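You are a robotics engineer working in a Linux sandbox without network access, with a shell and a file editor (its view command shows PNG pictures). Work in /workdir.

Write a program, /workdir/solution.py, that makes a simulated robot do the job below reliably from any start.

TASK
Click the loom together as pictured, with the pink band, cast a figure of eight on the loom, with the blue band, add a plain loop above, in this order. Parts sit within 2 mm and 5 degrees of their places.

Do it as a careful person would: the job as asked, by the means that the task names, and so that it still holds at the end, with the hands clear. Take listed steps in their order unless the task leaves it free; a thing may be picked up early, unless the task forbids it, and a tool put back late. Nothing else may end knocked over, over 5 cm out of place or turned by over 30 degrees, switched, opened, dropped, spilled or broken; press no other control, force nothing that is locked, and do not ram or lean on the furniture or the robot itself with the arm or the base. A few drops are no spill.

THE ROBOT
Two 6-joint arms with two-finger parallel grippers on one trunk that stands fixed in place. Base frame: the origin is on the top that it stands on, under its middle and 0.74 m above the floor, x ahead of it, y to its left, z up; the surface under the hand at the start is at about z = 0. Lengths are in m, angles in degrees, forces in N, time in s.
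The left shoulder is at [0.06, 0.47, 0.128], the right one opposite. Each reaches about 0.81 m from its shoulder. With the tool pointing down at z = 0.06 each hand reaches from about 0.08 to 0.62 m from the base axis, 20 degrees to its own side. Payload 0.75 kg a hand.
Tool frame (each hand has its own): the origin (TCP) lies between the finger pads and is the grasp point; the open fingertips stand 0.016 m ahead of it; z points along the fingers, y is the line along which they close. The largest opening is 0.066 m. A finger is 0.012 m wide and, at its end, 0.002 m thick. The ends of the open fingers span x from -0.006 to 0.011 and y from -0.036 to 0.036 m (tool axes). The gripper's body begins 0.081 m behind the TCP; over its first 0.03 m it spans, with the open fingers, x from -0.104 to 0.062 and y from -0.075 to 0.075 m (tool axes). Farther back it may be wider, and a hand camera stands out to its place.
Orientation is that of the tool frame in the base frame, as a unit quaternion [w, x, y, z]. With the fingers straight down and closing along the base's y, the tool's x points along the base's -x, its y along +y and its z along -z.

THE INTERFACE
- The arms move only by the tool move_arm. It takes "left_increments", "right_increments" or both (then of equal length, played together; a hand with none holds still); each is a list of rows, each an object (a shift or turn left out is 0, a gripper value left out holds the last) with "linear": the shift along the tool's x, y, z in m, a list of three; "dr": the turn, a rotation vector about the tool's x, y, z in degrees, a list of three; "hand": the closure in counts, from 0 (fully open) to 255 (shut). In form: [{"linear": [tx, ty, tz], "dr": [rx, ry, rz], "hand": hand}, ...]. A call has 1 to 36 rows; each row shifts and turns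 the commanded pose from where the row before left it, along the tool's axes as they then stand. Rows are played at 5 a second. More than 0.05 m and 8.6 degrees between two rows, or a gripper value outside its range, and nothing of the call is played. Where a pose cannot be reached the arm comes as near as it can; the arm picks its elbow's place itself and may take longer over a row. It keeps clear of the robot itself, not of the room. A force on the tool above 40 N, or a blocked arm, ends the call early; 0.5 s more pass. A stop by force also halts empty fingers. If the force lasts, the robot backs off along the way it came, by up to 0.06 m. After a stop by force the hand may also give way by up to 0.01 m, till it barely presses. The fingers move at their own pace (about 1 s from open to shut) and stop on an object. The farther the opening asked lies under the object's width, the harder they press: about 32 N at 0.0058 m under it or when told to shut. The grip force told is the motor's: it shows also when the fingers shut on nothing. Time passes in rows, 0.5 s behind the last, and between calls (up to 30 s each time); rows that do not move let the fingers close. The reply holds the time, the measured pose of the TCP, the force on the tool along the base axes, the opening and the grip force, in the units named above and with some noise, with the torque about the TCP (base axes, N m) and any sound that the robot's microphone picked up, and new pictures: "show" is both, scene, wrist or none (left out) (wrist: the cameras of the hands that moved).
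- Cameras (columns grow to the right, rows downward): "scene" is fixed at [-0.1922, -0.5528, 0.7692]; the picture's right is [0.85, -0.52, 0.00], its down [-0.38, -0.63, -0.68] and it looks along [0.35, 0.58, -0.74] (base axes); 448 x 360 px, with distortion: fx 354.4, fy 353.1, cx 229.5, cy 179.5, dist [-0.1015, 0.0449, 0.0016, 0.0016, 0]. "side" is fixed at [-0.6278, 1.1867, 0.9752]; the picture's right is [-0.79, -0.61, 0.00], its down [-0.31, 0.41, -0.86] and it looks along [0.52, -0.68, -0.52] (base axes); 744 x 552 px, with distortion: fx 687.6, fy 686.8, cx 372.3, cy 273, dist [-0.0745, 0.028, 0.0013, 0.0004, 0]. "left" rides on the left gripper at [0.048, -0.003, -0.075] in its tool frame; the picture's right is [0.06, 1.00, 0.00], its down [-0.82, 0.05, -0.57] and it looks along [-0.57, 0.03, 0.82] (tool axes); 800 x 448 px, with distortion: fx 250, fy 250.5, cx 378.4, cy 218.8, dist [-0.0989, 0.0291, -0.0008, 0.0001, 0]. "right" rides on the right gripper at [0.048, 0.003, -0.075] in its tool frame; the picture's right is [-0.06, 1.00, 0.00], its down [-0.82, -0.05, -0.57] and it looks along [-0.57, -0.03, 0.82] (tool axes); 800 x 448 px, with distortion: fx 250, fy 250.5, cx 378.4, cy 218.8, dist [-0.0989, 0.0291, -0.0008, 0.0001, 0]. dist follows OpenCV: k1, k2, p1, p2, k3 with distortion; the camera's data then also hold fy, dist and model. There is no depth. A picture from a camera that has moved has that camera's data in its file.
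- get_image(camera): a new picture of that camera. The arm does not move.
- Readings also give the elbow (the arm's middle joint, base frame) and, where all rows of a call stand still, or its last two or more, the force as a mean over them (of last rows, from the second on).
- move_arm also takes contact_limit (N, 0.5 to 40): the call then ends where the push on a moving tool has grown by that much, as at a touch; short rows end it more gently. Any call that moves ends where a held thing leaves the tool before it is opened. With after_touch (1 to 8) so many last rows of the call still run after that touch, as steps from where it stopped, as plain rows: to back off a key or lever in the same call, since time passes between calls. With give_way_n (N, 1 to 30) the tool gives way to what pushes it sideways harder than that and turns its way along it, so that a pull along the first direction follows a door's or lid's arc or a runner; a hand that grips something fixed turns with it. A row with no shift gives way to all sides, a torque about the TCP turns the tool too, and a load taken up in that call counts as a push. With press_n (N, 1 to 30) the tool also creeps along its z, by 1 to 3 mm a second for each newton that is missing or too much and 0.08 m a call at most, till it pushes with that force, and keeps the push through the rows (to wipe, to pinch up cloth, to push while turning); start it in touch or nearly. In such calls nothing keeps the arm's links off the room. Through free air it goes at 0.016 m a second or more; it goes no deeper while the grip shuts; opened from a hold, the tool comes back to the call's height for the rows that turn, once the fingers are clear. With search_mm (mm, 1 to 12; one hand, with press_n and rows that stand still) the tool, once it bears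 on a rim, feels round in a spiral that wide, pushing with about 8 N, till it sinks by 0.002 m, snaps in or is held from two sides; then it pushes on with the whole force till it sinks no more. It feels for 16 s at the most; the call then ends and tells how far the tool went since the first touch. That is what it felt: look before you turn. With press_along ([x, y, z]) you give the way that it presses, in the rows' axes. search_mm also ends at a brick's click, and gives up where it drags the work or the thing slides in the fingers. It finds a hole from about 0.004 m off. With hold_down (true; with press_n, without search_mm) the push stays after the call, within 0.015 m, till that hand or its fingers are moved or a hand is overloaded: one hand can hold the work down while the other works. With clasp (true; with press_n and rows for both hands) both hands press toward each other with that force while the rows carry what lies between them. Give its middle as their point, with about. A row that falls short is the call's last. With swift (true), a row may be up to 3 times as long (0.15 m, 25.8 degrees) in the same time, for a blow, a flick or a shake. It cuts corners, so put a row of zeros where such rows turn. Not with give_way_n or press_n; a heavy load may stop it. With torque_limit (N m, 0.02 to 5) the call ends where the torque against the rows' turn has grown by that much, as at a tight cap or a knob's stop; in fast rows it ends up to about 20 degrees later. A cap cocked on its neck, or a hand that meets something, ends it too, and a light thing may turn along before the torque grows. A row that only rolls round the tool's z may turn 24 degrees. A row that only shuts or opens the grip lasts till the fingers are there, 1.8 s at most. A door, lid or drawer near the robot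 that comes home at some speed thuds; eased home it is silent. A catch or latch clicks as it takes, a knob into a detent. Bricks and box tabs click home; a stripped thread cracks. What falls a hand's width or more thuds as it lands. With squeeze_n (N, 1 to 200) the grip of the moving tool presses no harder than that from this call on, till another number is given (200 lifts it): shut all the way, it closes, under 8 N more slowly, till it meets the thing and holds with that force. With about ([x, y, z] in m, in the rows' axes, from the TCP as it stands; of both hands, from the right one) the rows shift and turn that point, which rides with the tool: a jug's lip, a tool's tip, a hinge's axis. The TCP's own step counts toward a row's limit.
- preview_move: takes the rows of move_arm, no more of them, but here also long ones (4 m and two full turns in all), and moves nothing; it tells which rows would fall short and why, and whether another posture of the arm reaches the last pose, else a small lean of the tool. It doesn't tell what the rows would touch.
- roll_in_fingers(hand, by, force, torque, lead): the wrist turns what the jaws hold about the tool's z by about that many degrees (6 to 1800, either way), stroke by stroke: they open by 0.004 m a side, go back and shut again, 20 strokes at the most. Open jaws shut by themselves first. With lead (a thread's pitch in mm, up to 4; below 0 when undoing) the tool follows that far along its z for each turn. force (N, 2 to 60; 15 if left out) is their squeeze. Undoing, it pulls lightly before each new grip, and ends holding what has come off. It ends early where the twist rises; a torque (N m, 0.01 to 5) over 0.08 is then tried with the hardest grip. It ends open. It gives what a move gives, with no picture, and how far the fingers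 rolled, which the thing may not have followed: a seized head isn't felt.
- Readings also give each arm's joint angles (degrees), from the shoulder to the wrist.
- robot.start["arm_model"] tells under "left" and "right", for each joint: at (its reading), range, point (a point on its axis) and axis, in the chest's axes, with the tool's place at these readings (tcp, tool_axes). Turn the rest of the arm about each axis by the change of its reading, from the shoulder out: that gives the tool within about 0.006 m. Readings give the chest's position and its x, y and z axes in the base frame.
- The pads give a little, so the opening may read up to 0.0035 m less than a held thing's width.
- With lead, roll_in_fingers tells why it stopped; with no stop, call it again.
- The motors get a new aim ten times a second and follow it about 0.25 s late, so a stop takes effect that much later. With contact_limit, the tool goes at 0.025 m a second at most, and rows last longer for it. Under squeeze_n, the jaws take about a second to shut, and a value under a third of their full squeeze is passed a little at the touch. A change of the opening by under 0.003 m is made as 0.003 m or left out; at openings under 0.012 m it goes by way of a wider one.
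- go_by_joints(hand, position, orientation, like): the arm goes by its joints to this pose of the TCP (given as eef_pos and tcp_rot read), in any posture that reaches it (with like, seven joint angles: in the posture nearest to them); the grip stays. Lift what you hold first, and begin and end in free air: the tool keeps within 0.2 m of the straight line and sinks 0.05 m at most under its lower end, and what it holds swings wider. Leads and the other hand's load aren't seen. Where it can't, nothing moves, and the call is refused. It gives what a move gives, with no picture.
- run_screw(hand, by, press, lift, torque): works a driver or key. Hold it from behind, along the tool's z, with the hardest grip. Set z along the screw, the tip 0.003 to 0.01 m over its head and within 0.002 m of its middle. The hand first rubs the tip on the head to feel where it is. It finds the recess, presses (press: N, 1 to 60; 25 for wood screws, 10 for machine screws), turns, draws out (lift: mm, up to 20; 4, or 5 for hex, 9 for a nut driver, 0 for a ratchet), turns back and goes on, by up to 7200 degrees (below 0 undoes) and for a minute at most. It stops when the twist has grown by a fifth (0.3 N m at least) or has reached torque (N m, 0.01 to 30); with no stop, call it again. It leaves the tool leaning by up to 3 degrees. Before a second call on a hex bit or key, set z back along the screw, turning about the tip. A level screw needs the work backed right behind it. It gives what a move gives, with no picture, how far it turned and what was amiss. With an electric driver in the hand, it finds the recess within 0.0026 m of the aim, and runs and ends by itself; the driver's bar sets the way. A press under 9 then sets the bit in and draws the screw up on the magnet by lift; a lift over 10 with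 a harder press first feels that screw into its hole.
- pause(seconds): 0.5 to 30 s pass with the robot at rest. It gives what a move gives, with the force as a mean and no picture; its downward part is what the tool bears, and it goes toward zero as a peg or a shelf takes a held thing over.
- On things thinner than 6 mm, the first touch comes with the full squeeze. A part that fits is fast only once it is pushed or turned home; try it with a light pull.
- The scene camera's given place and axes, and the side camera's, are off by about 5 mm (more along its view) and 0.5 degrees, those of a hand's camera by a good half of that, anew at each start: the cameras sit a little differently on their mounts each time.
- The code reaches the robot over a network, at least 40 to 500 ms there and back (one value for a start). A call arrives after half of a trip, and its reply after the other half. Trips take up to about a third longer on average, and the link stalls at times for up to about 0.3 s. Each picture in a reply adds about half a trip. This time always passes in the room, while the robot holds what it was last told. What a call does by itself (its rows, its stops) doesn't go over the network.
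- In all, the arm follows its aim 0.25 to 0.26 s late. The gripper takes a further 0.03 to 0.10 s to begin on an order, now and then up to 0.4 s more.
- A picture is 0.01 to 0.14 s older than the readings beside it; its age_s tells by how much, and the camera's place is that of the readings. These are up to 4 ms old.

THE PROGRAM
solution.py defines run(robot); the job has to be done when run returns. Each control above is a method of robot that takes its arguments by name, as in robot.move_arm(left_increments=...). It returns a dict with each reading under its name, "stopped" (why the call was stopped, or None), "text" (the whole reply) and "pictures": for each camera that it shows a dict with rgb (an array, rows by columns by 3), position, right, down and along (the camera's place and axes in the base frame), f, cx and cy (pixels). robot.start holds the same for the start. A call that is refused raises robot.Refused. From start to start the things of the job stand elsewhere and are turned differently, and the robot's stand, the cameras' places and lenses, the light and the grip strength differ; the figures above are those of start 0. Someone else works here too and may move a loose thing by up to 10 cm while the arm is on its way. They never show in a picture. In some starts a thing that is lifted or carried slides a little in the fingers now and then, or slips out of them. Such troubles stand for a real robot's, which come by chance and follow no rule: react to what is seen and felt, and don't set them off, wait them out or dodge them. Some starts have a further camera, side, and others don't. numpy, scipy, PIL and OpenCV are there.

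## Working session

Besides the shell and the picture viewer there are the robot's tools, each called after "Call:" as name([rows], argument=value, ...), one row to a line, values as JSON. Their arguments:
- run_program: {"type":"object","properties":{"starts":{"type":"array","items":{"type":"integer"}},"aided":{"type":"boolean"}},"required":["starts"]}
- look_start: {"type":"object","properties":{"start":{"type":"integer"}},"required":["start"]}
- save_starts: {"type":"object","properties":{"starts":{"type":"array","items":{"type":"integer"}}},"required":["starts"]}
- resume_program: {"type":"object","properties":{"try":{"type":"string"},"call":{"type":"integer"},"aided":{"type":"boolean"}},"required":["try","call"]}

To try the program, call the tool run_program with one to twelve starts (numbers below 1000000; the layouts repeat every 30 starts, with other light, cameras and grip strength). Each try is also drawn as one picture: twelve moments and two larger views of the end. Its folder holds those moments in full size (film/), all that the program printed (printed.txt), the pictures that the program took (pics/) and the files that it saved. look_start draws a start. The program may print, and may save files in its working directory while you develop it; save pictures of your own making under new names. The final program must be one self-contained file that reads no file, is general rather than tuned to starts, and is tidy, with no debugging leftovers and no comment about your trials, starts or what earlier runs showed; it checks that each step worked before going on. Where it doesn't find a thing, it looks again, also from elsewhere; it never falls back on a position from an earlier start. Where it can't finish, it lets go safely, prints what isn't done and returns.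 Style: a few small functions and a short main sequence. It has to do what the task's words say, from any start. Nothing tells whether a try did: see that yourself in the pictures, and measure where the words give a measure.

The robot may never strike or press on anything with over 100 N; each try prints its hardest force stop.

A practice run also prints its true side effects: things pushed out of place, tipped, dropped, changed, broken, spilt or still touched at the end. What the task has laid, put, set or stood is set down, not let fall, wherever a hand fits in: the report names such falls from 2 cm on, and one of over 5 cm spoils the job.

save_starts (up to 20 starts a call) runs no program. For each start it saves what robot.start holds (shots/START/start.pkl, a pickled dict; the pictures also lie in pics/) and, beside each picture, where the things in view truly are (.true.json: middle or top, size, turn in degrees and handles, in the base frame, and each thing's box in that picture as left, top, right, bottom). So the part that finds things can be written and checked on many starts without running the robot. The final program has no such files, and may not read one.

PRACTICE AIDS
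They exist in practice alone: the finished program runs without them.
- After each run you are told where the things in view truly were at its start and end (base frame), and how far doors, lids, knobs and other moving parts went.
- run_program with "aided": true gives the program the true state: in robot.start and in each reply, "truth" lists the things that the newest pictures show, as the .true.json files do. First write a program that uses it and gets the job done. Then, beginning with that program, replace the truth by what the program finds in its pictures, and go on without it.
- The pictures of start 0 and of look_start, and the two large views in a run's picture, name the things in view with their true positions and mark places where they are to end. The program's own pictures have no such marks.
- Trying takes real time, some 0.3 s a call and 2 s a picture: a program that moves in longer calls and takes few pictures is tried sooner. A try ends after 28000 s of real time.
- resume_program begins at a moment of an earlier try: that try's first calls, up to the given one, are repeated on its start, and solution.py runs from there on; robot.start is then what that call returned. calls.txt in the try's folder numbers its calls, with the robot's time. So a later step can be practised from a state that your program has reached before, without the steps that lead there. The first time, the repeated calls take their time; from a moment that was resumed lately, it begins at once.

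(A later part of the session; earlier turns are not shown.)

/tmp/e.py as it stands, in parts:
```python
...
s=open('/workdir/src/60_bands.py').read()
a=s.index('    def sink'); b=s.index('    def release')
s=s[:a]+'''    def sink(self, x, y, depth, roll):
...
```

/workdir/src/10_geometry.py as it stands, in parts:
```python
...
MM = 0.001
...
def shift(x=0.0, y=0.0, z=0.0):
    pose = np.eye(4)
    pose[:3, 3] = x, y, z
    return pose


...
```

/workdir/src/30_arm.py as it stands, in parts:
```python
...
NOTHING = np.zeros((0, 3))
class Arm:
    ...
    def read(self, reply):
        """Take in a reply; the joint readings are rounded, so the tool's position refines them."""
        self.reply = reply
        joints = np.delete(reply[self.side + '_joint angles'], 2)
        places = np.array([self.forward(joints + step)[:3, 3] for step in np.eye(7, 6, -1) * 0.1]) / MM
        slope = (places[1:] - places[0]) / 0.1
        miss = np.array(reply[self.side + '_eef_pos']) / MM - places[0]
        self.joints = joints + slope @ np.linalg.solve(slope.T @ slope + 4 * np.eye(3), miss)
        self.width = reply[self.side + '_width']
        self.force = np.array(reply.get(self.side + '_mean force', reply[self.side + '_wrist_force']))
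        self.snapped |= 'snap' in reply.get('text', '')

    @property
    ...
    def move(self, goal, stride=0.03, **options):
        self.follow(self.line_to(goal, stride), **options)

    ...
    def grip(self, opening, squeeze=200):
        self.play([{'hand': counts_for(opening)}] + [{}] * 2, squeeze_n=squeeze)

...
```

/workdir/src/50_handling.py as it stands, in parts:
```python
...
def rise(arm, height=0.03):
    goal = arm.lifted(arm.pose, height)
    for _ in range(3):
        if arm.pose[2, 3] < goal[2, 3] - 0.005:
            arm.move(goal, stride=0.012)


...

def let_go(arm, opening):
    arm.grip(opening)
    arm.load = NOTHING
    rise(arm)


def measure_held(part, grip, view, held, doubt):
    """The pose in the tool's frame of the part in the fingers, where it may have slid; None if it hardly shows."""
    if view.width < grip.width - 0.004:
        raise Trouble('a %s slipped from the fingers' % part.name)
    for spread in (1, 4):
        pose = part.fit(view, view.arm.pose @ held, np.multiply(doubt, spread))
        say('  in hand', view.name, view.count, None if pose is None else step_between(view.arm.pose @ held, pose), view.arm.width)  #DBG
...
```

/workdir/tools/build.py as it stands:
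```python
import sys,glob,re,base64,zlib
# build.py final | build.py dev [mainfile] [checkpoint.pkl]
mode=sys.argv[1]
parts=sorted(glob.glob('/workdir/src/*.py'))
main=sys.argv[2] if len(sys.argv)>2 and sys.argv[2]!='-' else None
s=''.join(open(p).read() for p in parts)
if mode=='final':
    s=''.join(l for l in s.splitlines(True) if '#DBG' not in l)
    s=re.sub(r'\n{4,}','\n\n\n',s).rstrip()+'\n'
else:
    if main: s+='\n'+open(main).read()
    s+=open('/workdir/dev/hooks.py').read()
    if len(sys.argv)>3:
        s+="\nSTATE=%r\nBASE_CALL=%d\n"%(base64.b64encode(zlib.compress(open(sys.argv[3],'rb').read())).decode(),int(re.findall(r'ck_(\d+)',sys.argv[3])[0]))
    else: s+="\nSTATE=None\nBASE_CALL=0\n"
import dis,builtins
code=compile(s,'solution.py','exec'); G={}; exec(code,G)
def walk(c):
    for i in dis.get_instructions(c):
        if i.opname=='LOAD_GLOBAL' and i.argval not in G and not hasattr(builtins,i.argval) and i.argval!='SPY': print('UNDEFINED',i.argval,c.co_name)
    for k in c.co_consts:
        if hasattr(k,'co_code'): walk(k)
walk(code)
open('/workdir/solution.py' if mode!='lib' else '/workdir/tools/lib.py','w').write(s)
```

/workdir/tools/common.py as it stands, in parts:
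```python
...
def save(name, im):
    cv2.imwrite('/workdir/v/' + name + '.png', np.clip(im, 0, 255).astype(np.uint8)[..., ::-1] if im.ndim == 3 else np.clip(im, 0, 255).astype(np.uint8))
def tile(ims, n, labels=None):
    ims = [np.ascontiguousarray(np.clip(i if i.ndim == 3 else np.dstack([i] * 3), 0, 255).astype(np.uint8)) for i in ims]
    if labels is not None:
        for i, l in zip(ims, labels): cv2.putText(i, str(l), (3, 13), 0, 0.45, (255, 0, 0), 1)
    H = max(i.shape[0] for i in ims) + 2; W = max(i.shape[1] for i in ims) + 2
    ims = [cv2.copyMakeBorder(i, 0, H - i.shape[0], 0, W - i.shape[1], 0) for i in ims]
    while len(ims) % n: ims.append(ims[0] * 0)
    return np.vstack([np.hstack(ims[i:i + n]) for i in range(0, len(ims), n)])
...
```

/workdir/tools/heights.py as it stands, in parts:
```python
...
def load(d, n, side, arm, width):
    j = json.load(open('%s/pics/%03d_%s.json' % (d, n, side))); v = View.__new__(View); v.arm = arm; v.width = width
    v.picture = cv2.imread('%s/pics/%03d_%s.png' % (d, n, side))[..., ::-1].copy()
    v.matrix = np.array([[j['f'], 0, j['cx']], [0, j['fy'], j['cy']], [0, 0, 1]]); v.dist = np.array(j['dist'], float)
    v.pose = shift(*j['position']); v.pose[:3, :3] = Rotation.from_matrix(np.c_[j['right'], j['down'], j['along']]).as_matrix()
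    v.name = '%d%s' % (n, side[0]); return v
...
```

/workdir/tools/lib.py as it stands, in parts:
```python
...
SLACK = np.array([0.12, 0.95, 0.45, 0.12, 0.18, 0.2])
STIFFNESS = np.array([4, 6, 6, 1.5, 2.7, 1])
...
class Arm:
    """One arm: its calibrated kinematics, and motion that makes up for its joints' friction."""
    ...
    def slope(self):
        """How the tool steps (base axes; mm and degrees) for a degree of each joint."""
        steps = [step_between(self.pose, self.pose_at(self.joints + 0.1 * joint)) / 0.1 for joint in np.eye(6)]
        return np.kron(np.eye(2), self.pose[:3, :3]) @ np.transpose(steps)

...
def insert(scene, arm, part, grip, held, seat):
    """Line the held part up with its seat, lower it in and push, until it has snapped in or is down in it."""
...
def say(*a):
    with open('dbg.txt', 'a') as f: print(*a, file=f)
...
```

```bash
cd /workdir && for r in 060 061 062; do echo == $r; cat runs/${r}_start100/calls.txt | tail -2; grep -E "^t:|right_eef|right_wrist_force|mean|right_width|heard|^\[" runs/${r}_start100/printed.txt | cut -c1-260; done; cat runs/062_start100/solution.py; grep -n -E " (60[5-9]|61[0-9])\.[0-9] s" runs/056_start100/calls.txt; cat src/60_bands.py | sed -n 1,231p
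```

```text
== 060
966 1277.6 s get_image
967 1278.0 s get_image
t: 1276.8
left_mean force: [-0.13, 0.45, 1.38]
right_eef_pos: [0.3031, -0.0339, 0.0589]
right_wrist_force: [-0.2, -0.2, 1.2]
right_mean force: [0.32, 0.45, 1.58]
right_width: 0.002
== 061
502 726.5 s move_arm
503 726.8 s get_image
t: 726.5
left_mean force: [-0.07, 0.12, 0.12]
right_eef_pos: [0.2911, -0.0249, 0.034]
right_wrist_force: [2.3, 4.2, 24.1]
right_mean force: [2.64, 4.46, 22.88]
right_width: 0.0128
heard: snap
[([0.285, 0.16, 0.019], [0.014, 0.023], 0), ([0.285, 0.04, 0.02], [0.015, 0.025], 0), ([0.285, 0.1, 0.019], [0.014, 0.023], 0), ([0.285, -0.02, 0.019], [0.014, 0.023], 0)]
== 062
418 611.7 s move_arm
419 612.0 s get_image
t: 611.7
right_eef_pos: [0.2927, 0.0357, 0.036]
right_wrist_force: [-0.6, -2.8, -0.7]
right_width: 0.0128
[([0.285, 0.16, 0.019], [0.014, 0.023], 0), ([0.285, 0.04, 0.023], [0.018, 0.028], 1), ([0.285, 0.1, 0.019], [0.014, 0.023], 0), ([0.41, -0.022, 0.005], [0.0, 0.009], 0)]
def run(robot):
    print(robot.start['text'])
    o = robot.get_image(camera='scene')
    print([(t['centre'], t.get('foot_top_z'), t.get('tilt')) for t in o.get('truth', []) if 'cross' in t['name']])
413:413 605.2 s move_arm
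414:414 606.8 s move_arm
415:415 608.3 s move_arm
416:416 609.9 s move_arm
417:417 610.8 s move_arm
418:418 611.7 s move_arm
419:419 613.3 s move_arm
420:420 615.3 s move_arm
421:421 616.2 s move_arm
422:422 616.8 s preview_move
423:423 617.0 s preview_move
424:424 617.2 s preview_move
425:425 617.5 s preview_move
426:426 617.8 s preview_move
427:427 618.2 s preview_move


# ---------------------------------------------------------------- the bands

# How a band shows in a picture's tints, whether it is crossed, and how far down the pegs it goes (mm).
Band = namedtuple('Band', 'name shade crossed depth')
PINK = Band('pink band', lambda blue, magenta: np.minimum(-blue / 0.3, magenta / 0.5), True, 11)
BLUE = Band('blue band', lambda blue, magenta: np.minimum((blue - 0.55) / 0.4, (0.25 - magenta) / 0.2), False, 6)
RING, RING_MIDDLE, PINCH = 8.3 * MM, 15 * MM, 3.7 * MM
SEAT, ROW = 13.6 * MM, 16.7 * MM


class Missing(Trouble):
    """A band is not where it should be."""


def band_colour(view, band, points):
    """How clearly a picture shows the band's colour at these rows of points: 1 fully, 0 hardly, less not at all."""
    return sample(np.float32(np.clip(band.shade(*view.tints()), -1.5, 1)), view.project(points))


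def pinch(scene, arm, ring, yaws=(90, -90), heights=(0, 0.05)):
    """A tool pose at the top of a standing ring, whose axis is its frame's x; yaws of 90 take it by its faces."""
    for bend, lean, yaw in product((60, 45, 30), (0, 12, 24, 36, -12, -24), yaws):
        pose = ring @ turn('x', lean) @ shift(z=RING - PINCH) @ turn('z', yaw) @ DOWN @ shift(*-TIP)
        if all(scene.allows(arm, shift(z=z) @ pose, margin=4) for z in heights) and arm.solve(pose)[2] > bend:
            return shift(z=heights[0]) @ pose
    raise Trouble('the band stand is out of reach')


def find_ring(view, band, ring, along):
    """The frame of the ring whose upper half a picture shows in the stand, up to so many mm along it from a guess."""
    arc = carry(turn('y', 90), circle(0, 7.9, 0, 40)[10:31])
    places = np.mgrid[-5:5.1:0.25, -along:along + 0.1:0.5, :1].reshape(3, -1).T * MM
    scores = band_colour(view, band, carry(ring, places[:, None] + arc)).mean(1)
    scores -= np.median(scores)
    say('  ring', view.name, round(scores.max(), 2), places[scores > 0.85 * scores.max()].mean(0) / MM)  #DBG
    if scores.max() < 0.3:
        raise Missing('the %s was not seen in the stand' % band.name)
    return ring @ shift(*places[scores > 0.85 * scores.max()].mean(0))


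def take_band(scene, arm, band, first_look):
    """Find a band in the stand by its colour, from its side and then edge on; pinch its top and lift it out."""
    ring, arm.load = scene.board @ shift(STAND, 0, RING_MIDDLE), NOTHING
    for yaws, height, along in ((*first_look, 45), ((90, -90), 0.025, 0)):
        scene.travel(arm, pinch(scene, arm, ring, yaws, [height]), opening=0.03)
        ring = find_ring(arm.look(), band, ring, along)
    arm.grip(0.014)
    descend(arm, pinch(scene, arm, ring))
    arm.grip(0)
    arm.load = TIP[None] + [0, 0, 2 * RING]
    rise(arm, 0.04)


class Casting:
    """The last two pegs of a row: one hand casts on them, leaning outward, while the other watches along the row.

    Places are in mm from the top of the inner peg: x toward the outer peg, y aside and z up.
    """

    def __init__(self, scene, arm, row, lean, spin, twist):
        self.scene, self.arm, self.watcher = scene, arm, scene.arms[arm.sign > 0]
        self.pegs = scene.board @ flat(row, 0.09 * arm.sign, 90 * arm.sign, SEAT + PEG_TOP * MM)
        self.lean, self.spin, self.twist = lean, spin, twist

    def tool(self, x, y, z, twisted):
        place = shift(x * MM, y * MM, z * MM)
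        return self.pegs @ place @ self.lean @ turn('z', 90 + self.spin + twisted * self.twist) @ DOWN @ shift(*-TIP)

    def is_possible(self):
        stops = [(3, 30, 0), (40, 20, 0), (40, -12, 0), (21, 2, 0.33)]
        stops += [(x, z, 1 - roll) for x, z, roll in stops[::-1]]
        poses = [self.tool(x, 0, z, roll) for x, z, roll in stops]
        return (all(self.scene.allows(self.arm, pose, margin=4) for pose in poses)
                and abs(np.diff([self.arm.solve(pose)[5] for pose in poses])).max() < 90
                and self.viewpoint() is not None and self.scene.permits(self.arm, poses))

    def viewpoint(self):
        """A pose of the watching hand with its camera over the row, clear of the casting hand."""
        sights = carry(self.pegs, np.array([[x, y, 0] for x in (-10, 28) for y in (-10, 10)]) * MM)
        hull = np.r_[HAND_HULL, finger_points(FULL_OPEN)]
        for back, tilt, yaw in product((0.03, 0.045, 0.06), (20, 35, 50, 5), (180, 160, 200, 135, 225, 90, 270)):
            eye = shift(-back, 0, 0.11) @ turn('y', -tilt) @ turn('z', yaw) @ DOWN
            place = eye @ shift(*-self.watcher.mount[:3, 3])
            if (carry(place, hull)[:, 0].max() < -0.015 and self.scene.allows(self.watcher, self.pegs @ place, 0.02, 4)
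                    and self.watcher.sees(self.pegs @ place, sights).all()):
                return self.pegs @ place
        return None

    def steer(self, stops, within=1.0):
        for stop in stops:
            self.arm.move(self.tool(*stop), stride=0.005)
            self.arm.settle(self.tool(*stop), within, max(within, 1.0), 4)
            say('    steer', np.round(stop, 1), (inv(self.pegs) @ self.arm.pose - inv(self.pegs) @ self.tool(*stop))[:3, 3] / MM, self.arm.force)  #DBG

    def sides(self, view, band, x, z):
        """How far the band reaches toward -y and +y where it passes a place along the row; zeros if it does not."""
        points = np.moveaxis(np.mgrid[x - 0.5:x + 0.6:0.5, -15:15:0.2, z:z + 0.5][..., 0], 0, -1)
        colour = band_colour(view, band, carry(self.pegs, points * MM)).clip(0).mean(0)
        asides = points[0, colour > max(0.2, 0.4 * colour.max()), 1]
        if x in (-2, 3.5, 15.5, 17, 20, 31): say('    sides', view.name, band.name, x, z, round(colour.max(), 2), asides[[0, -1]] if len(asides) else None)  #DBG
        return asides[[0, -1]] * [-1, 1] if len(asides) else np.zeros(2)

    def centred(self, sides, lever):
        """The y for the fingertips that centres a band with these sides, if they move lever times as far as it."""
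        return carry(inv(self.pegs) @ self.arm.pose, TIP)[1] / MM + lever * (sides[0] - sides[1]) / 2

    def is_hooked(self, view, band, z):
        """Whether the band passes round the inner peg, and crosses itself beyond it if it should."""
        widths = np.array([self.sides(view, band, x, z).sum() for x in range(5, 15)])
        arcs = np.array([circle(0, 3.4, height, 24)[8:17] for height in np.arange(0, -16, -0.5)])
        behind = band_colour(view, band, carry(self.pegs, arcs)).clip(0).mean(1).max()
        say('    hooked', view.name, band.name, z, round(float(behind), 2), widths)  #DBG
        if band.crossed:
            return behind > 0.2 and ((widths > 0) & (widths < 3.8)).any()
        return np.sort(widths)[1] > 7.5

    def is_on(self, band):
        """Whether the band lies round both pegs; in doubt, the board is sighted for another look."""
        z = -0.8 * band.depth
        for _ in range(2):
            view = sight_board(self.scene, self.watcher)
            sides = self.sides(view, band, 15.5, z)
            if self.is_hooked(view, band, z) and sides.min() > 1.8 and sides.sum() > 6:
                return True
        return False

    def draw_out(self, band, before, after):
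        """Hang the held ring on the inner peg, roll the hand and stretch the ring past the outer peg."""
        self.steer([(3, 0, 30, before), (3, 0, 14, before)])
        sides = self.sides(sight_board(self.scene, self.watcher), band, -2, 9)
        if not sides.any():
            raise Missing('the %s was not seen in the fingers' % band.name)
        aside = self.centred(sides, 1) * (sides.sum() > 10)
        rolls = np.linspace(before, after, 4 if band.crossed else 1)
        self.steer([(1, aside, 3, before), (10, aside / 2, 3, before), *((18, 0, 4, roll) for roll in rolls),
                    (27, 0, 3.5, after)], 1.2)

    def sink(self, x, y, depth, roll):
        """Lower the fingertips behind the outer peg, swaying the lower strand and then the upper one off its cap.

        Tells whether they got down.
        """
        for sway, z in ((0.4, 2.5), (0.4, -1), (0.4, -3), (-2.3, -3.5), (2.3, -5), (0, -depth / 2 - 3), (0, -depth)):
            self.steer([(x, y + sway * (2 * roll - 1), z, roll)], 0.75)
            if self.arm.force[2] > 2 * TOUCH:
                return False
        return True

    def lower(self, band, roll):
        """Centre the stretched band and lower it over the outer peg; tells whether it went round both."""
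        x, bias = 27.0, 0.0
        for _ in range(4):
            view = self.watcher.look()
            sides = self.sides(view, band, 20, 2)
            if sides.sum() < 7 or not self.sides(view, band, 3.5, -3).any():
                return False
            y = self.centred(sides, 1.35) + bias
            if self.sink(x, y, band.depth, roll):
                view = self.watcher.look()
                sides = self.sides(view, band, 17, -0.8 * band.depth)
                if sides.min() > 3.1:
                    return self.is_hooked(view, band, -0.8 * band.depth)
                bias += 0.7 * np.sign(sides[0] - sides[1])
            else:
                x += 1.5
            self.steer([(x, y, 2.5, roll)])
        return False

    def slip_off(self, aside, z, roll, by):
        """Go aside and roll that way, by so much or as far as the wrist can, so that a band is pulled off a corner."""
        for share in (1, 0.8, 0.6, 0.4, 0.2, 0):
            stop = 33, aside, z, roll + np.sign(aside) * share * by
            pose = self.tool(*stop)
            if self.scene.allows(self.arm, pose, 0.008) and abs(self.arm.solve(pose) - self.arm.joints)[5] < 100:
                break
        self.steer([stop], 2.0)

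    def release(self, band, roll):
        """Open the fingers and draw them back; a band that clings to a corner of theirs is slipped off it."""
        self.arm.grip(0.004)
        self.arm.load = NOTHING
        for aside, by in ((8, 0.25), (11, 0.33), (14, 0.42), (14, 0.5)):
            self.steer([(37, 0, -band.depth, roll)], 2.0)
            sides = self.sides(self.watcher.look(), band, 31, -band.depth)
            if not sides.any():
                break
            self.slip_off(aside if sides[0] > sides[1] else -aside, -max(band.depth, 9), roll, by)
        self.steer([(40, 0, 20, roll)], 3.0)

    def lay(self, band):
        """Cast the band that the hand holds, and let go of it; every third attempt starts from the other roll."""
        self.scene.travel(self.arm, self.tool(3, 0, 30, 0))
        sight_board(self.scene, self.arm)
        self.scene.travel(self.watcher, self.viewpoint(), opening=FULL_OPEN)
        checkpoint(self.scene, 'band in hand')  #DBG
        for before in (0, 0, 1) * 3:
            after = before ^ band.crossed
            self.draw_out(band, before, after)
            if self.lower(band, after):
                return self.release(band, after)
            self.steer([(28, 0, 4, after), (24, 0, 30, after)], 2.0)
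        raise Trouble('the %s did not go round the pegs' % band.name)


def choose_casting(scene):
    """The most even way to cast at the loom's right end, where the pegs' caps overhang against the band's pull."""
    leans = [turn('z', heading) @ turn('y', slant) for heading, slant in ((0, 45), (15, 43), (25, 42))]
    turns = (0, -180), (15, -180), (-15, -165), (-15, -150), (30, -180)
    for lean, (spin, twist), row in product(leans, turns, (ROW, -ROW)):
        casting = Casting(scene, scene.arms[1], row, lean, spin, twist)
        if casting.is_possible():
            return casting
    raise Trouble('no two pegs are within reach')


def cast(scene, band):
    """Take a band from the stand and lay it round the two pegs; if it is missed, look for it from elsewhere."""
    scene.map_parts()
    scene.casting = casting = scene.casting or choose_casting(scene)
    say(band.name, casting.arm.side, casting.spin, casting.twist, (inv(scene.board) @ casting.pegs)[:2, 3] / MM); EXTRA['A'] = casting.pegs  #DBG
    for first_look in (((180, 0), 0.045), ((0, 180), 0.06), ((180, 0), 0.03)):
        with suppress(Missing):
            scene.make_way(casting.arm)
            take_band(scene, casting.arm, band, first_look)
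            casting.lay(band)
            if casting.is_on(band):
                return
            raise Trouble('the %s does not lie as it should' % band.name)
    raise Trouble('the %s could not be taken from the stand' % band.name)
```

```bash
cd /workdir && cat > /tmp/jumps.py <<'EOF'
import glob,pickle,collections,sys,numpy as np
np.set_printoptions(precision=1,suppress=True,linewidth=200)
class U(pickle.Unpickler):
    def find_class(s,m,n):
        try: return super().find_class(m,n)
        except Exception: return type(n,(),{})
R=[]
for f in sorted(glob.glob('runs/06[3-9]*/log.pkl')+glob.glob('runs/07*/log.pkl')):
    L=U(open(f,'rb')).load(); C=L['calls']
    for i,(k,kw,o) in enumerate(C):
        if 'heard: snap' in o.get('text',''):
            side='left' if 'left_increments' in kw else 'right'
            for j in range(i+1,min(i+6,len(C)-1)):
                rows=C[j][1].get(side+'_increments',[{}])
                if 'hand' in rows[0]:
                    p=[np.array(C[n][2][side+'_eef_pos'])*1e3 for n in (i,j-1,j,j+1)]
                    g=lambda n:np.array(C[n][2].get(side+'_mean force',C[n][2][side+'_wrist_force']))
                    R.append((np.linalg.norm((p[2]-p[1])[:2]),f[5:17],i+1,side,C[i][2][side+'_width'],C[i][2][side+'_joint angles'][3],p[2]-p[1],p[3]-p[1],g(i)[2].round(),g(j-1),g(j),C[j][2][side+'_width'],round(p[1][2],1)))
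                    break
R.sort(key=lambda r:-r[0])
print(len(R), np.percentile([r[0] for r in R],[50,75,90,95]))
for r in R[:16]: print(*r[1:])
EOF
python /tmp/jumps.py
```

```text
64 [0.8 2.  3.5 3.9]
063_start103 315 right 0.013 46.1 [-0.8 -4.6 -2.2] [-1.1 -4.  22.5] 23.0 [ 2.   3.8 17.4] [-1.4 -6.  20. ] 0.024 37.7
063_start102 405 right 0.013 100.2 [-0.2 -4.5 -0.9] [-2.3 -5.2 25.2] 27.0 [-1.  -1.7 12.3] [-3.7 -8.1 16.9] 0.0245 33.3
063_start103 392 right 0.013 88.2 [-0.4 -3.9 -1.9] [-0.9 -3.6 20.9] 23.0 [-0.1 -0.8 13.7] [-1.9 -7.2 17.9] 0.024 37.2
063_start108 898 left 0.0078 67.4 [-3.8  0.8 -3.8] [-1.   2.1 20.3] 21.0 [-1.3  4.7  7.8] [-3.3  4.9  7.9] 0.0214 33.7
063_start109 378 right 0.0127 78.9 [-0.3 -3.8 -2.7] [-2.1 -6.1 21.2] 24.0 [-0.5 -1.9  9.6] [-1.5 -6.2 15.3] 0.0244 33.5
063_start108 223 right 0.0129 72.5 [-0.3 -3.7 -2.7] [-0.6 -4.9 23.4] 26.0 [-0.9 -2.7 11.8] [-2.5 -9.  15.9] 0.0241 45.2
063_start103 352 right 0.013 71.4 [-0.4 -3.5 -2. ] [-2.  -3.2 26.9] 16.0 [-0.6 -1.5  8.6] [-2.1 -7.  11.4] 0.0245 37.3
063_start108 265 right 0.0129 92.0 [-0.3 -3.4 -2. ] [-0.7 -3.5 25.1] 26.0 [-2.  -3.8 14.5] [ -2.9 -10.3  20.3] 0.0238 42.2
063_start109 335 right 0.0127 57.4 [ 0.2 -3.4 -3.1] [-0.8 -4.8 19.5] 24.0 [ 0.7  1.9 12.1] [-0.8 -3.9 14.3] 0.0244 33.2
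063_start109 464 right 0.0127 96.2 [-0.1 -3.3 -2.2] [-2.4 -4.6 22.6] 15.0 [-0.1 -1.1  6. ] [-1.6 -6.1 11.3] 0.0246 33.3
063_start105 279 left 0.0129 110.1 [-0.1  3.3 -2.4] [-0.1  2.5 26.5] 25.0 [-1.4  2.7 11.2] [-2.1  7.2 15.3] 0.0243 34.7
063_start103 262 left 0.013 97.5 [-0.2  2.9 -1.8] [-1.7  3.5 24.9] 17.0 [-1.9  4.1 10.7] [-3.4  8.6 14.2] 0.024 32.2
063_start106 375 right 0.0129 85.6 [ 0.1 -2.9 -0.9] [ 0.3 -2.  28.5] 21.0 [-1.3 -2.3  5.4] [-2.6 -7.  12.5] 0.0241 33.7
063_start109 293 left 0.0127 104.5 [-0.1  2.9 -1.8] [-1.4  3.6 25.4] 26.0 [-0.6  0.9 10.8] [-1.6  6.  16.3] 0.0246 34.9
063_start102 759 right 0.0079 88.7 [-0.7 -2.4 -3.7] [-1.2 -3.3 20.3] 8.0 [-0.3 -0.   6.7] [-0.1 -0.1  1.7] 0.022 31.1
063_start106 1041 right 0.0079 96.8 [-0.8 -1.9 -4.7] [-0.8 -0.9 25. ] 12.0 [-0.8 -2.9  7.4] [-1.1 -2.7  2.6] 0.0218 32.6
```

```bash
cd /workdir && sed -n 1,30p src/10_geometry.py && python - <<'EOF'
import re
p='src/30_arm.py'; s=open(p).read()
old="""        self.snapped |= 'snap' in reply.get('text', '')
"""
new="""        for sound in re.findall(r'\\b(snap|pop)\\b', reply.get('text', '')):
            self.snapped = sound == 'snap'
"""
assert old in s; open(p,'w').write(s.replace(old,new))
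p='src/50_handling.py'; s=open(p).read()
old="""def let_go(arm, opening):
    arm.grip(opening)
    arm.load = NOTHING
    rise(arm)
"""
new="""def let_go(arm, opening):
    \"\"\"Open the fingers and lift them; if one sticks on something and shoves the hand aside, first go back.\"\"\"
    start = arm.pose
    arm.grip(opening)
    arm.load = NOTHING
    say('  opened', (arm.pose - start)[:3, 3] / MM, arm.force)  #DBG
    if norm((arm.pose - start)[:2, 3]) > 2 * MM:
        arm.move(shift(z=4 * MM) @ start)
        say('  back', (arm.pose - start)[:3, 3] / MM, arm.force)  #DBG
    rise(arm)
    say('  risen', (arm.pose - start)[:3, 3] / MM)  #DBG
"""
assert old in s; open(p,'w').write(s.replace(old,new))
EOF
grep -n "snapped" src/*.py | grep -v DBG
```

```text
"""Click a band loom together and cast two bands on it.

The arms first calibrate themselves on the loom board.  After that every part is
found with a hand camera, measured again in the fingers, and checked once it is set.
Poses are 4x4 matrices in the base frame; lengths are metres and angles degrees.
"""
from collections import namedtuple
from contextlib import suppress
from functools import cached_property, lru_cache
from itertools import islice, product

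import cv2
import numpy as np
from numpy.linalg import inv, norm
from scipy import ndimage
from scipy.optimize import least_squares
from scipy.spatial.transform import Rotation

MM = 0.001
UNITS = np.array([MM] * 3 + [np.pi / 180] * 3)


class Trouble(Exception):
    """A step did not work."""


class Backwards(Trouble):
    """The held part points the other way than it was taken to."""


src/30_arm.py:35:        self.load, self.snapped = NOTHING, False
src/30_arm.py:78:            self.snapped = sound == 'snap'
src/30_arm.py:230:        self.snapped = False
src/30_arm.py:233:            if height < 0.6 * MM - depth or self.force[2] > TOUCH or self.snapped:
src/50_handling.py:243:            if arm.snapped or force > 13 and not -2 * MM < (arm.pose - floor)[2, 3] < 3 * MM:
src/50_handling.py:253:    """Line the held part up with its seat, lower it in and push, until it has snapped in or is down in it."""
src/50_handling.py:267:        if arm.snapped or norm(step_between(aim, arm.pose @ held)[:2]) < part.play:
src/50_handling.py:269:            if arm.snapped or (arm.pose @ held - seat)[2, 3] < 1.5 * MM:
src/50_handling.py:292:        if not arm.snapped and pose is not None and miss < 1.5:
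src/50_handling.py:294:        if arm.snapped and miss < 3:
```

```bash
cd /workdir && sed -i 's/^from collections import namedtuple$/import re\nfrom collections import namedtuple/' src/10_geometry.py && cat > dev/m27.py <<'EOF'

def run(robot):
    first = robot.start
    pics = {'right': robot.get_image(camera='right')['pictures']['right']}
    robot.start = dict(first, pictures=pics)
    arm = Arm(robot, 'right')
    torques = np.degrees(arm.slope()[:3].T * MM) @ arm.force
    arm.aim = arm.joints - torques / STIFFNESS + SLACK * [0, 1, -0.5, 0, 0, 0]
    arm.snapped = True
    print('aim-joints', arm.aim - arm.joints)
    let_go(arm, 0.026)
    print(arm.snapped)
    print(open('dbg.txt').read())
EOF
python tools/build.py dev dev/m27.py
```

```text
(no output)
```

Call:
resume_program(try="077_start142", call=203)

```text
start 142: the program ran to its end; ended at 351 s after 4 calls; force stops 0; side effects: none; picture: runs/083_start142/film.png
truly, at the start (base frame, m): cross piece middle [0.387, -0.202, 0.005], turned 165.0 degrees; cross piece middle [0.102, -0.051, 0.005], turned -68.0 degrees; cross piece middle [0.235, -0.447, 0.005], turned -30.0 degrees; cross piece middle [0.041, -0.257, 0.005], turned 128.0 degrees; peg bar middle [0.308, 0.244, 0.004], turned -179.0 degrees; peg bar middle [0.341, 0.196, 0.004], turned -9.0 degrees; peg bar middle [0.033, 0.134, 0.004], turned -102.0 degrees; peg bar middle [0.363, 0.099, 0.004], turned 163.0 degrees; loom board middle [0.235, -0.03, 0.009], turned -90.0 degrees; cast-on chart middle [0.499, -0.25, 0.089], turned -90.0 degrees; leaflet middle [0.559, 0.179, 0.133], turned -89.0 degrees
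truly, at the end (base frame, m): cross piece middle [0.387, -0.202, 0.005], turned 165.0 degrees; cross piece middle [0.102, -0.051, 0.005], turned -68.0 degrees; cross piece middle [0.235, -0.447, 0.005], turned -30.0 degrees; cross piece middle [0.235, 0.06, 0.019], turned 90.0 degrees; peg bar middle [0.308, 0.244, 0.004], turned -179.0 degrees; peg bar middle [0.341, 0.196, 0.004], turned -9.0 degrees; peg bar middle [0.033, 0.134, 0.004], turned -102.0 degrees; peg bar middle [0.363, 0.099, 0.004], turned 163.0 degrees; loom board middle [0.235, -0.03, 0.009], turned -90.0 degrees; leaflet middle [0.559, 0.179, 0.133], turned -89.0 degrees; cast-on chart middle [0.499, -0.25, 0.089], turned -90.0 degrees
aim-joints [-0.    1.92  0.14 -0.02 -0.35  0.  ]
True
  opened [-0.28 -4.11 -1.33] [ -3.38 -11.43  11.74]
  back [-2.17 -2.9  -1.3 ] [ 0.4 -0.3 -1.7]
  risen [-2.29 -3.34 27.11]

cpu 0 calls 4 t 350
```

```bash
cd /workdir && cp dev/final_076.py solution.py && ls runs/077_start143/pics | wc -l && ls runs/077_start143/pics | grep png | sort -n | tr '\n' ' ' | sed 's/.png//g; s/_left/L/g; s/_right/R/g' | cut -c1-1800; echo; for s in 140 141 142 143 144 145 146 147 148 149; do tail -1 runs/077_start$s/calls.txt; done; cat /tmp/pick.py
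```

```text
416
000L 000R 000_scene 000_side 013L 018L 023L 028L 032L 035L 045R 050R 055R 060R 064R 067R 077L 082L 087L 092L 097L 101L 106L 111L 120R 124R 129R 134R 137R 142R 146R 151R 160R 166R 172R 178R 187L 192L 198L 203L 209L 214L 223R 229R 235R 240R 250L 256L 265R 270R 276R 281R 287R 301R 307R 323R 329R 335R 340R 346R 351R 358R 372R 389R 395R 409R 425R 432R 446R 464R 494R 499R 505R 526R 532R 541L 546L 561L 566L 571L 577L 582L 587L 593L 601R 606R 615L 620L 626L 631L 637L 642L 647L 652L 658L 663L 668L 673L 682R 687R 692R 697R 708L 713L 718L 723L 728L 733L 742R 747R 752R 757R 767L 773L 778L 784L 789L 795L 800L 808R 813R 818R 823R 831R 836R 844L 849L 855L 862L 868L 874L 882R 887R 895R 901R 906R 911R 916R 923R 929R 935R 941R 946R 951R 956R 962R 969R 978L 984L 990L 995L 1001L 1006L 1012L 1017L 1054L 1068L 1118R 1130R 1147R 1165R 1178R 1204L 1217L 1253R 1258R 1263R 1283R 1299R 1313R 1329R 1348L 1363L 1389L 1405L 1421L 1434L 1446L 1454R 1459R 1464R 1469R 1479L 1484L 1489L 1494L 1508L 1523L 1544R 1559R 1564R 1582R 1587R 1591R 1605R 1614L 1627L 1639L 1642L 1644L 1653R 1657R 1675R 1682L 1690L 1702L 1705L 1707L 

1141 1568.5 s move_arm
1180 1628.7 s move_arm
893 1193.1 s move_arm
1637 3266.5 s move_arm
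964 1320.7 s move_arm
1212 1508.7 s move_arm
1016 1277.3 s move_arm
1015 1461.9 s move_arm
959 1197.3 s move_arm
1088 1568.8 s move_arm
import sys, glob, os, cv2, numpy as np
sys.path.insert(0,'/workdir/tools')
from common import tile, save
# args: scale cols run:n,n,n ...
s=float(sys.argv[1]); cols=int(sys.argv[2]); ims=[];lab=[]
for a in sys.argv[3:]:
    run,ns=a.split(':'); d=glob.glob('/workdir/runs/%s_start%s'%tuple(run.split('/')))[0]
    c=None
    for n in ns.split(','):
        im=cv2.imread(d+'/pics/%s_left.png'%n)[...,::-1].astype(np.float32)
        r,g,bb=np.moveaxis(np.log(im+4),-1,0)
        pink=((r-g>0.55)&(r-bb>0.25)).astype(np.float32)
        if c is None: c=np.unravel_index(cv2.GaussianBlur(pink,(0,0),14).argmax(),pink.shape)
        y,x=c
        W,H=int(56*s),int(90*s)
        M=np.array([[s,0,W/2-x*s],[0,s,H*0.78-y*s]])
        ims.append(cv2.warpAffine(im,M,(W,H),flags=cv2.INTER_CUBIC)); lab.append(run.split('/')[1]+' '+n)
save('a',tile(ims,cols,lab))
```

View /workdir/runs/077_start143/film.png

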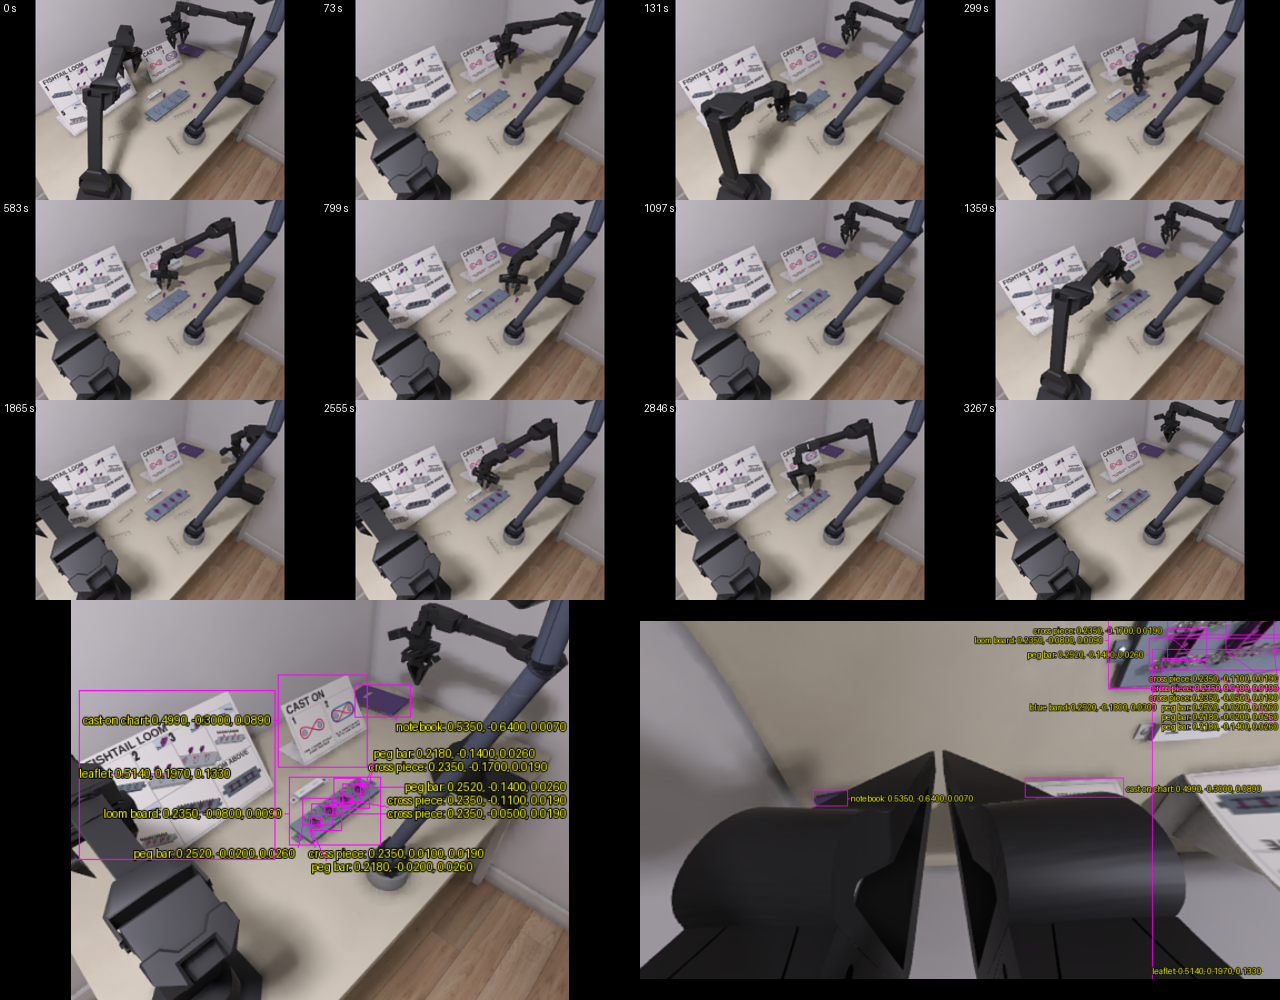

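```bash
cd /workdir && cat > /tmp/full.py <<'EOF'
import sys, glob, cv2, numpy as np, json
sys.path.insert(0,'/workdir/tools')
from common import tile, save
s=float(sys.argv[1]); cols=int(sys.argv[2]); d=glob.glob('/workdir/runs/%s_start%s'%tuple(sys.argv[3].split('/')))[0]
ims=[];lab=[]
for n in sys.argv[4].split(','):
    f=glob.glob(d+'/pics/%03d_*t.png'%int(n))[0]
    im=cv2.imread(f)[...,::-1].astype(np.float32); ims.append(cv2.resize(im,None,fx=s,fy=s,interpolation=cv2.INTER_AREA)); lab.append(f.split('/')[-1][:-4])
    j=json.load(open(f[:-3]+'json')); p=np.array(j['position']); a=np.array(j['along'])
    print(n, p.round(3), 'looks at', (p-a*p[2]/a[2]).round(3))
save('a',tile(ims,cols,lab))
EOF
python /tmp/full.py 0.6 3 077/143 541,546,561,566,571,1006,1012,1017,1054; python - <<'EOF'
import json,glob
for f in glob.glob('/workdir/shots/23/*scene*.true.json')+glob.glob('/workdir/shots/23/*side*.true.json')+glob.glob('/workdir/shots/23/pics/*side*.true.json'):
    t=json.load(open(f)); t=t if isinstance(t,list) else t.get('things',t)
    print(f,[(x['name'],x.get('centre'),x.get('yaw',x.get('turn'))) for x in t if 'bar' in x['name']])
EOF
```

```text
541 [ 0.06 -0.02  0.17] looks at [0.15 0.18 0.  ]
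546 [0.07 0.21 0.17] looks at [ 0.12 -0.03  0.  ]
561 [0.3  0.05 0.12] looks at [0.13 0.04 0.  ]
566 [0.35 0.05 0.17] looks at [0.1  0.03 0.  ]
571 [0.11 0.05 0.17] looks at [ 0.33 -0.02  0.  ]
1006 [-0.04  0.3   0.12] looks at [0.09 0.2  0.  ]
1012 [0.19 0.18 0.17] looks at [-0.05  0.07  0.  ]
1017 [-0.05  0.22  0.17] looks at [0.13 0.08 0.  ]
1054 [ 0.09 -0.07  0.12] looks at [ 0.17 -0.09  0.  ]
/workdir/shots/23/pics/000_side.true.json [('peg bar', [0.129, -0.078, 0.004], -108.0), ('peg bar', [0.035, 0.099, 0.004], -17.0), ('peg bar', [0.339, 0.142, 0.004], 98.0), ('peg bar', [0.256, 0.241, 0.004], -115.0)]
```

View /workdir/v/a.png

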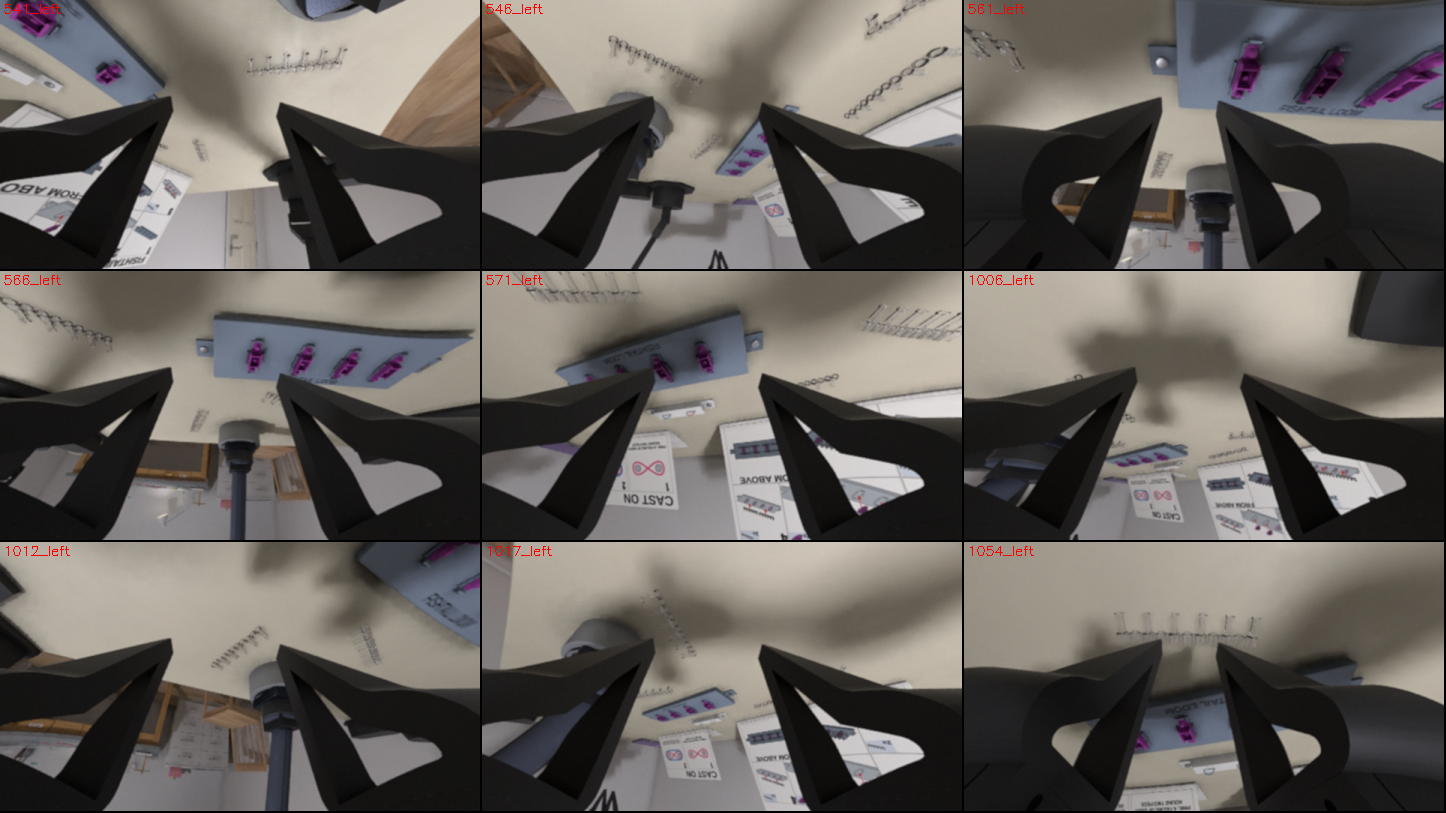

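```bash
cd /workdir && python /tmp/full.py 0.45 4 077/143 187,192,198,203,209,214,223,229,235,240,250,256,446,464,494,499,505,526,532,577
```

```text
187 [0.03 0.03 0.2 ] looks at [0.12 0.12 0.  ]
192 [0.07 0.21 0.17] looks at [ 0.12 -0.04  0.  ]
198 [0.45 0.15 0.17] looks at [0.22 0.05 0.  ]
203 [0.22 0.14 0.17] looks at [0.26 0.14 0.  ]
209 [0.14 0.3  0.17] looks at [0.15 0.29 0.  ]
214 [0.36 0.19 0.17] looks at [0.12 0.17 0.  ]
223 [ 0.23 -0.24  0.18] looks at [ 0.23 -0.18  0.  ]
229 [0.23 0.11 0.19] looks at [0.23 0.07 0.  ]
235 [ 0.34 -0.04  0.17] looks at [ 0.3  -0.03  0.  ]
240 [ 0.11 -0.03  0.17] looks at [ 0.16 -0.03  0.  ]
250 [ 0.21 -0.18  0.19] looks at [ 0.2  -0.14  0.  ]
256 [0.2  0.18 0.18] looks at [0.19 0.12 0.  ]
446 [ 0.19 -0.17  0.12] looks at [ 0.27 -0.17 -0.  ]
464 [ 0.18 -0.16  0.14] looks at [ 0.28 -0.16  0.  ]
494 [ 0.25 -0.05  0.14] looks at [ 0.26 -0.04  0.  ]
499 [ 0.34 -0.07  0.17] looks at [ 0.29 -0.05  0.  ]
505 [ 0.11 -0.07  0.17] looks at [ 0.16 -0.07  0.  ]
526 [ 0.22 -0.25  0.18] looks at [ 0.22 -0.19  0.  ]
532 [0.21 0.11 0.19] looks at [0.22 0.07 0.  ]
577 [ 0.23 -0.13  0.19] looks at [ 0.22 -0.09  0.  ]
```

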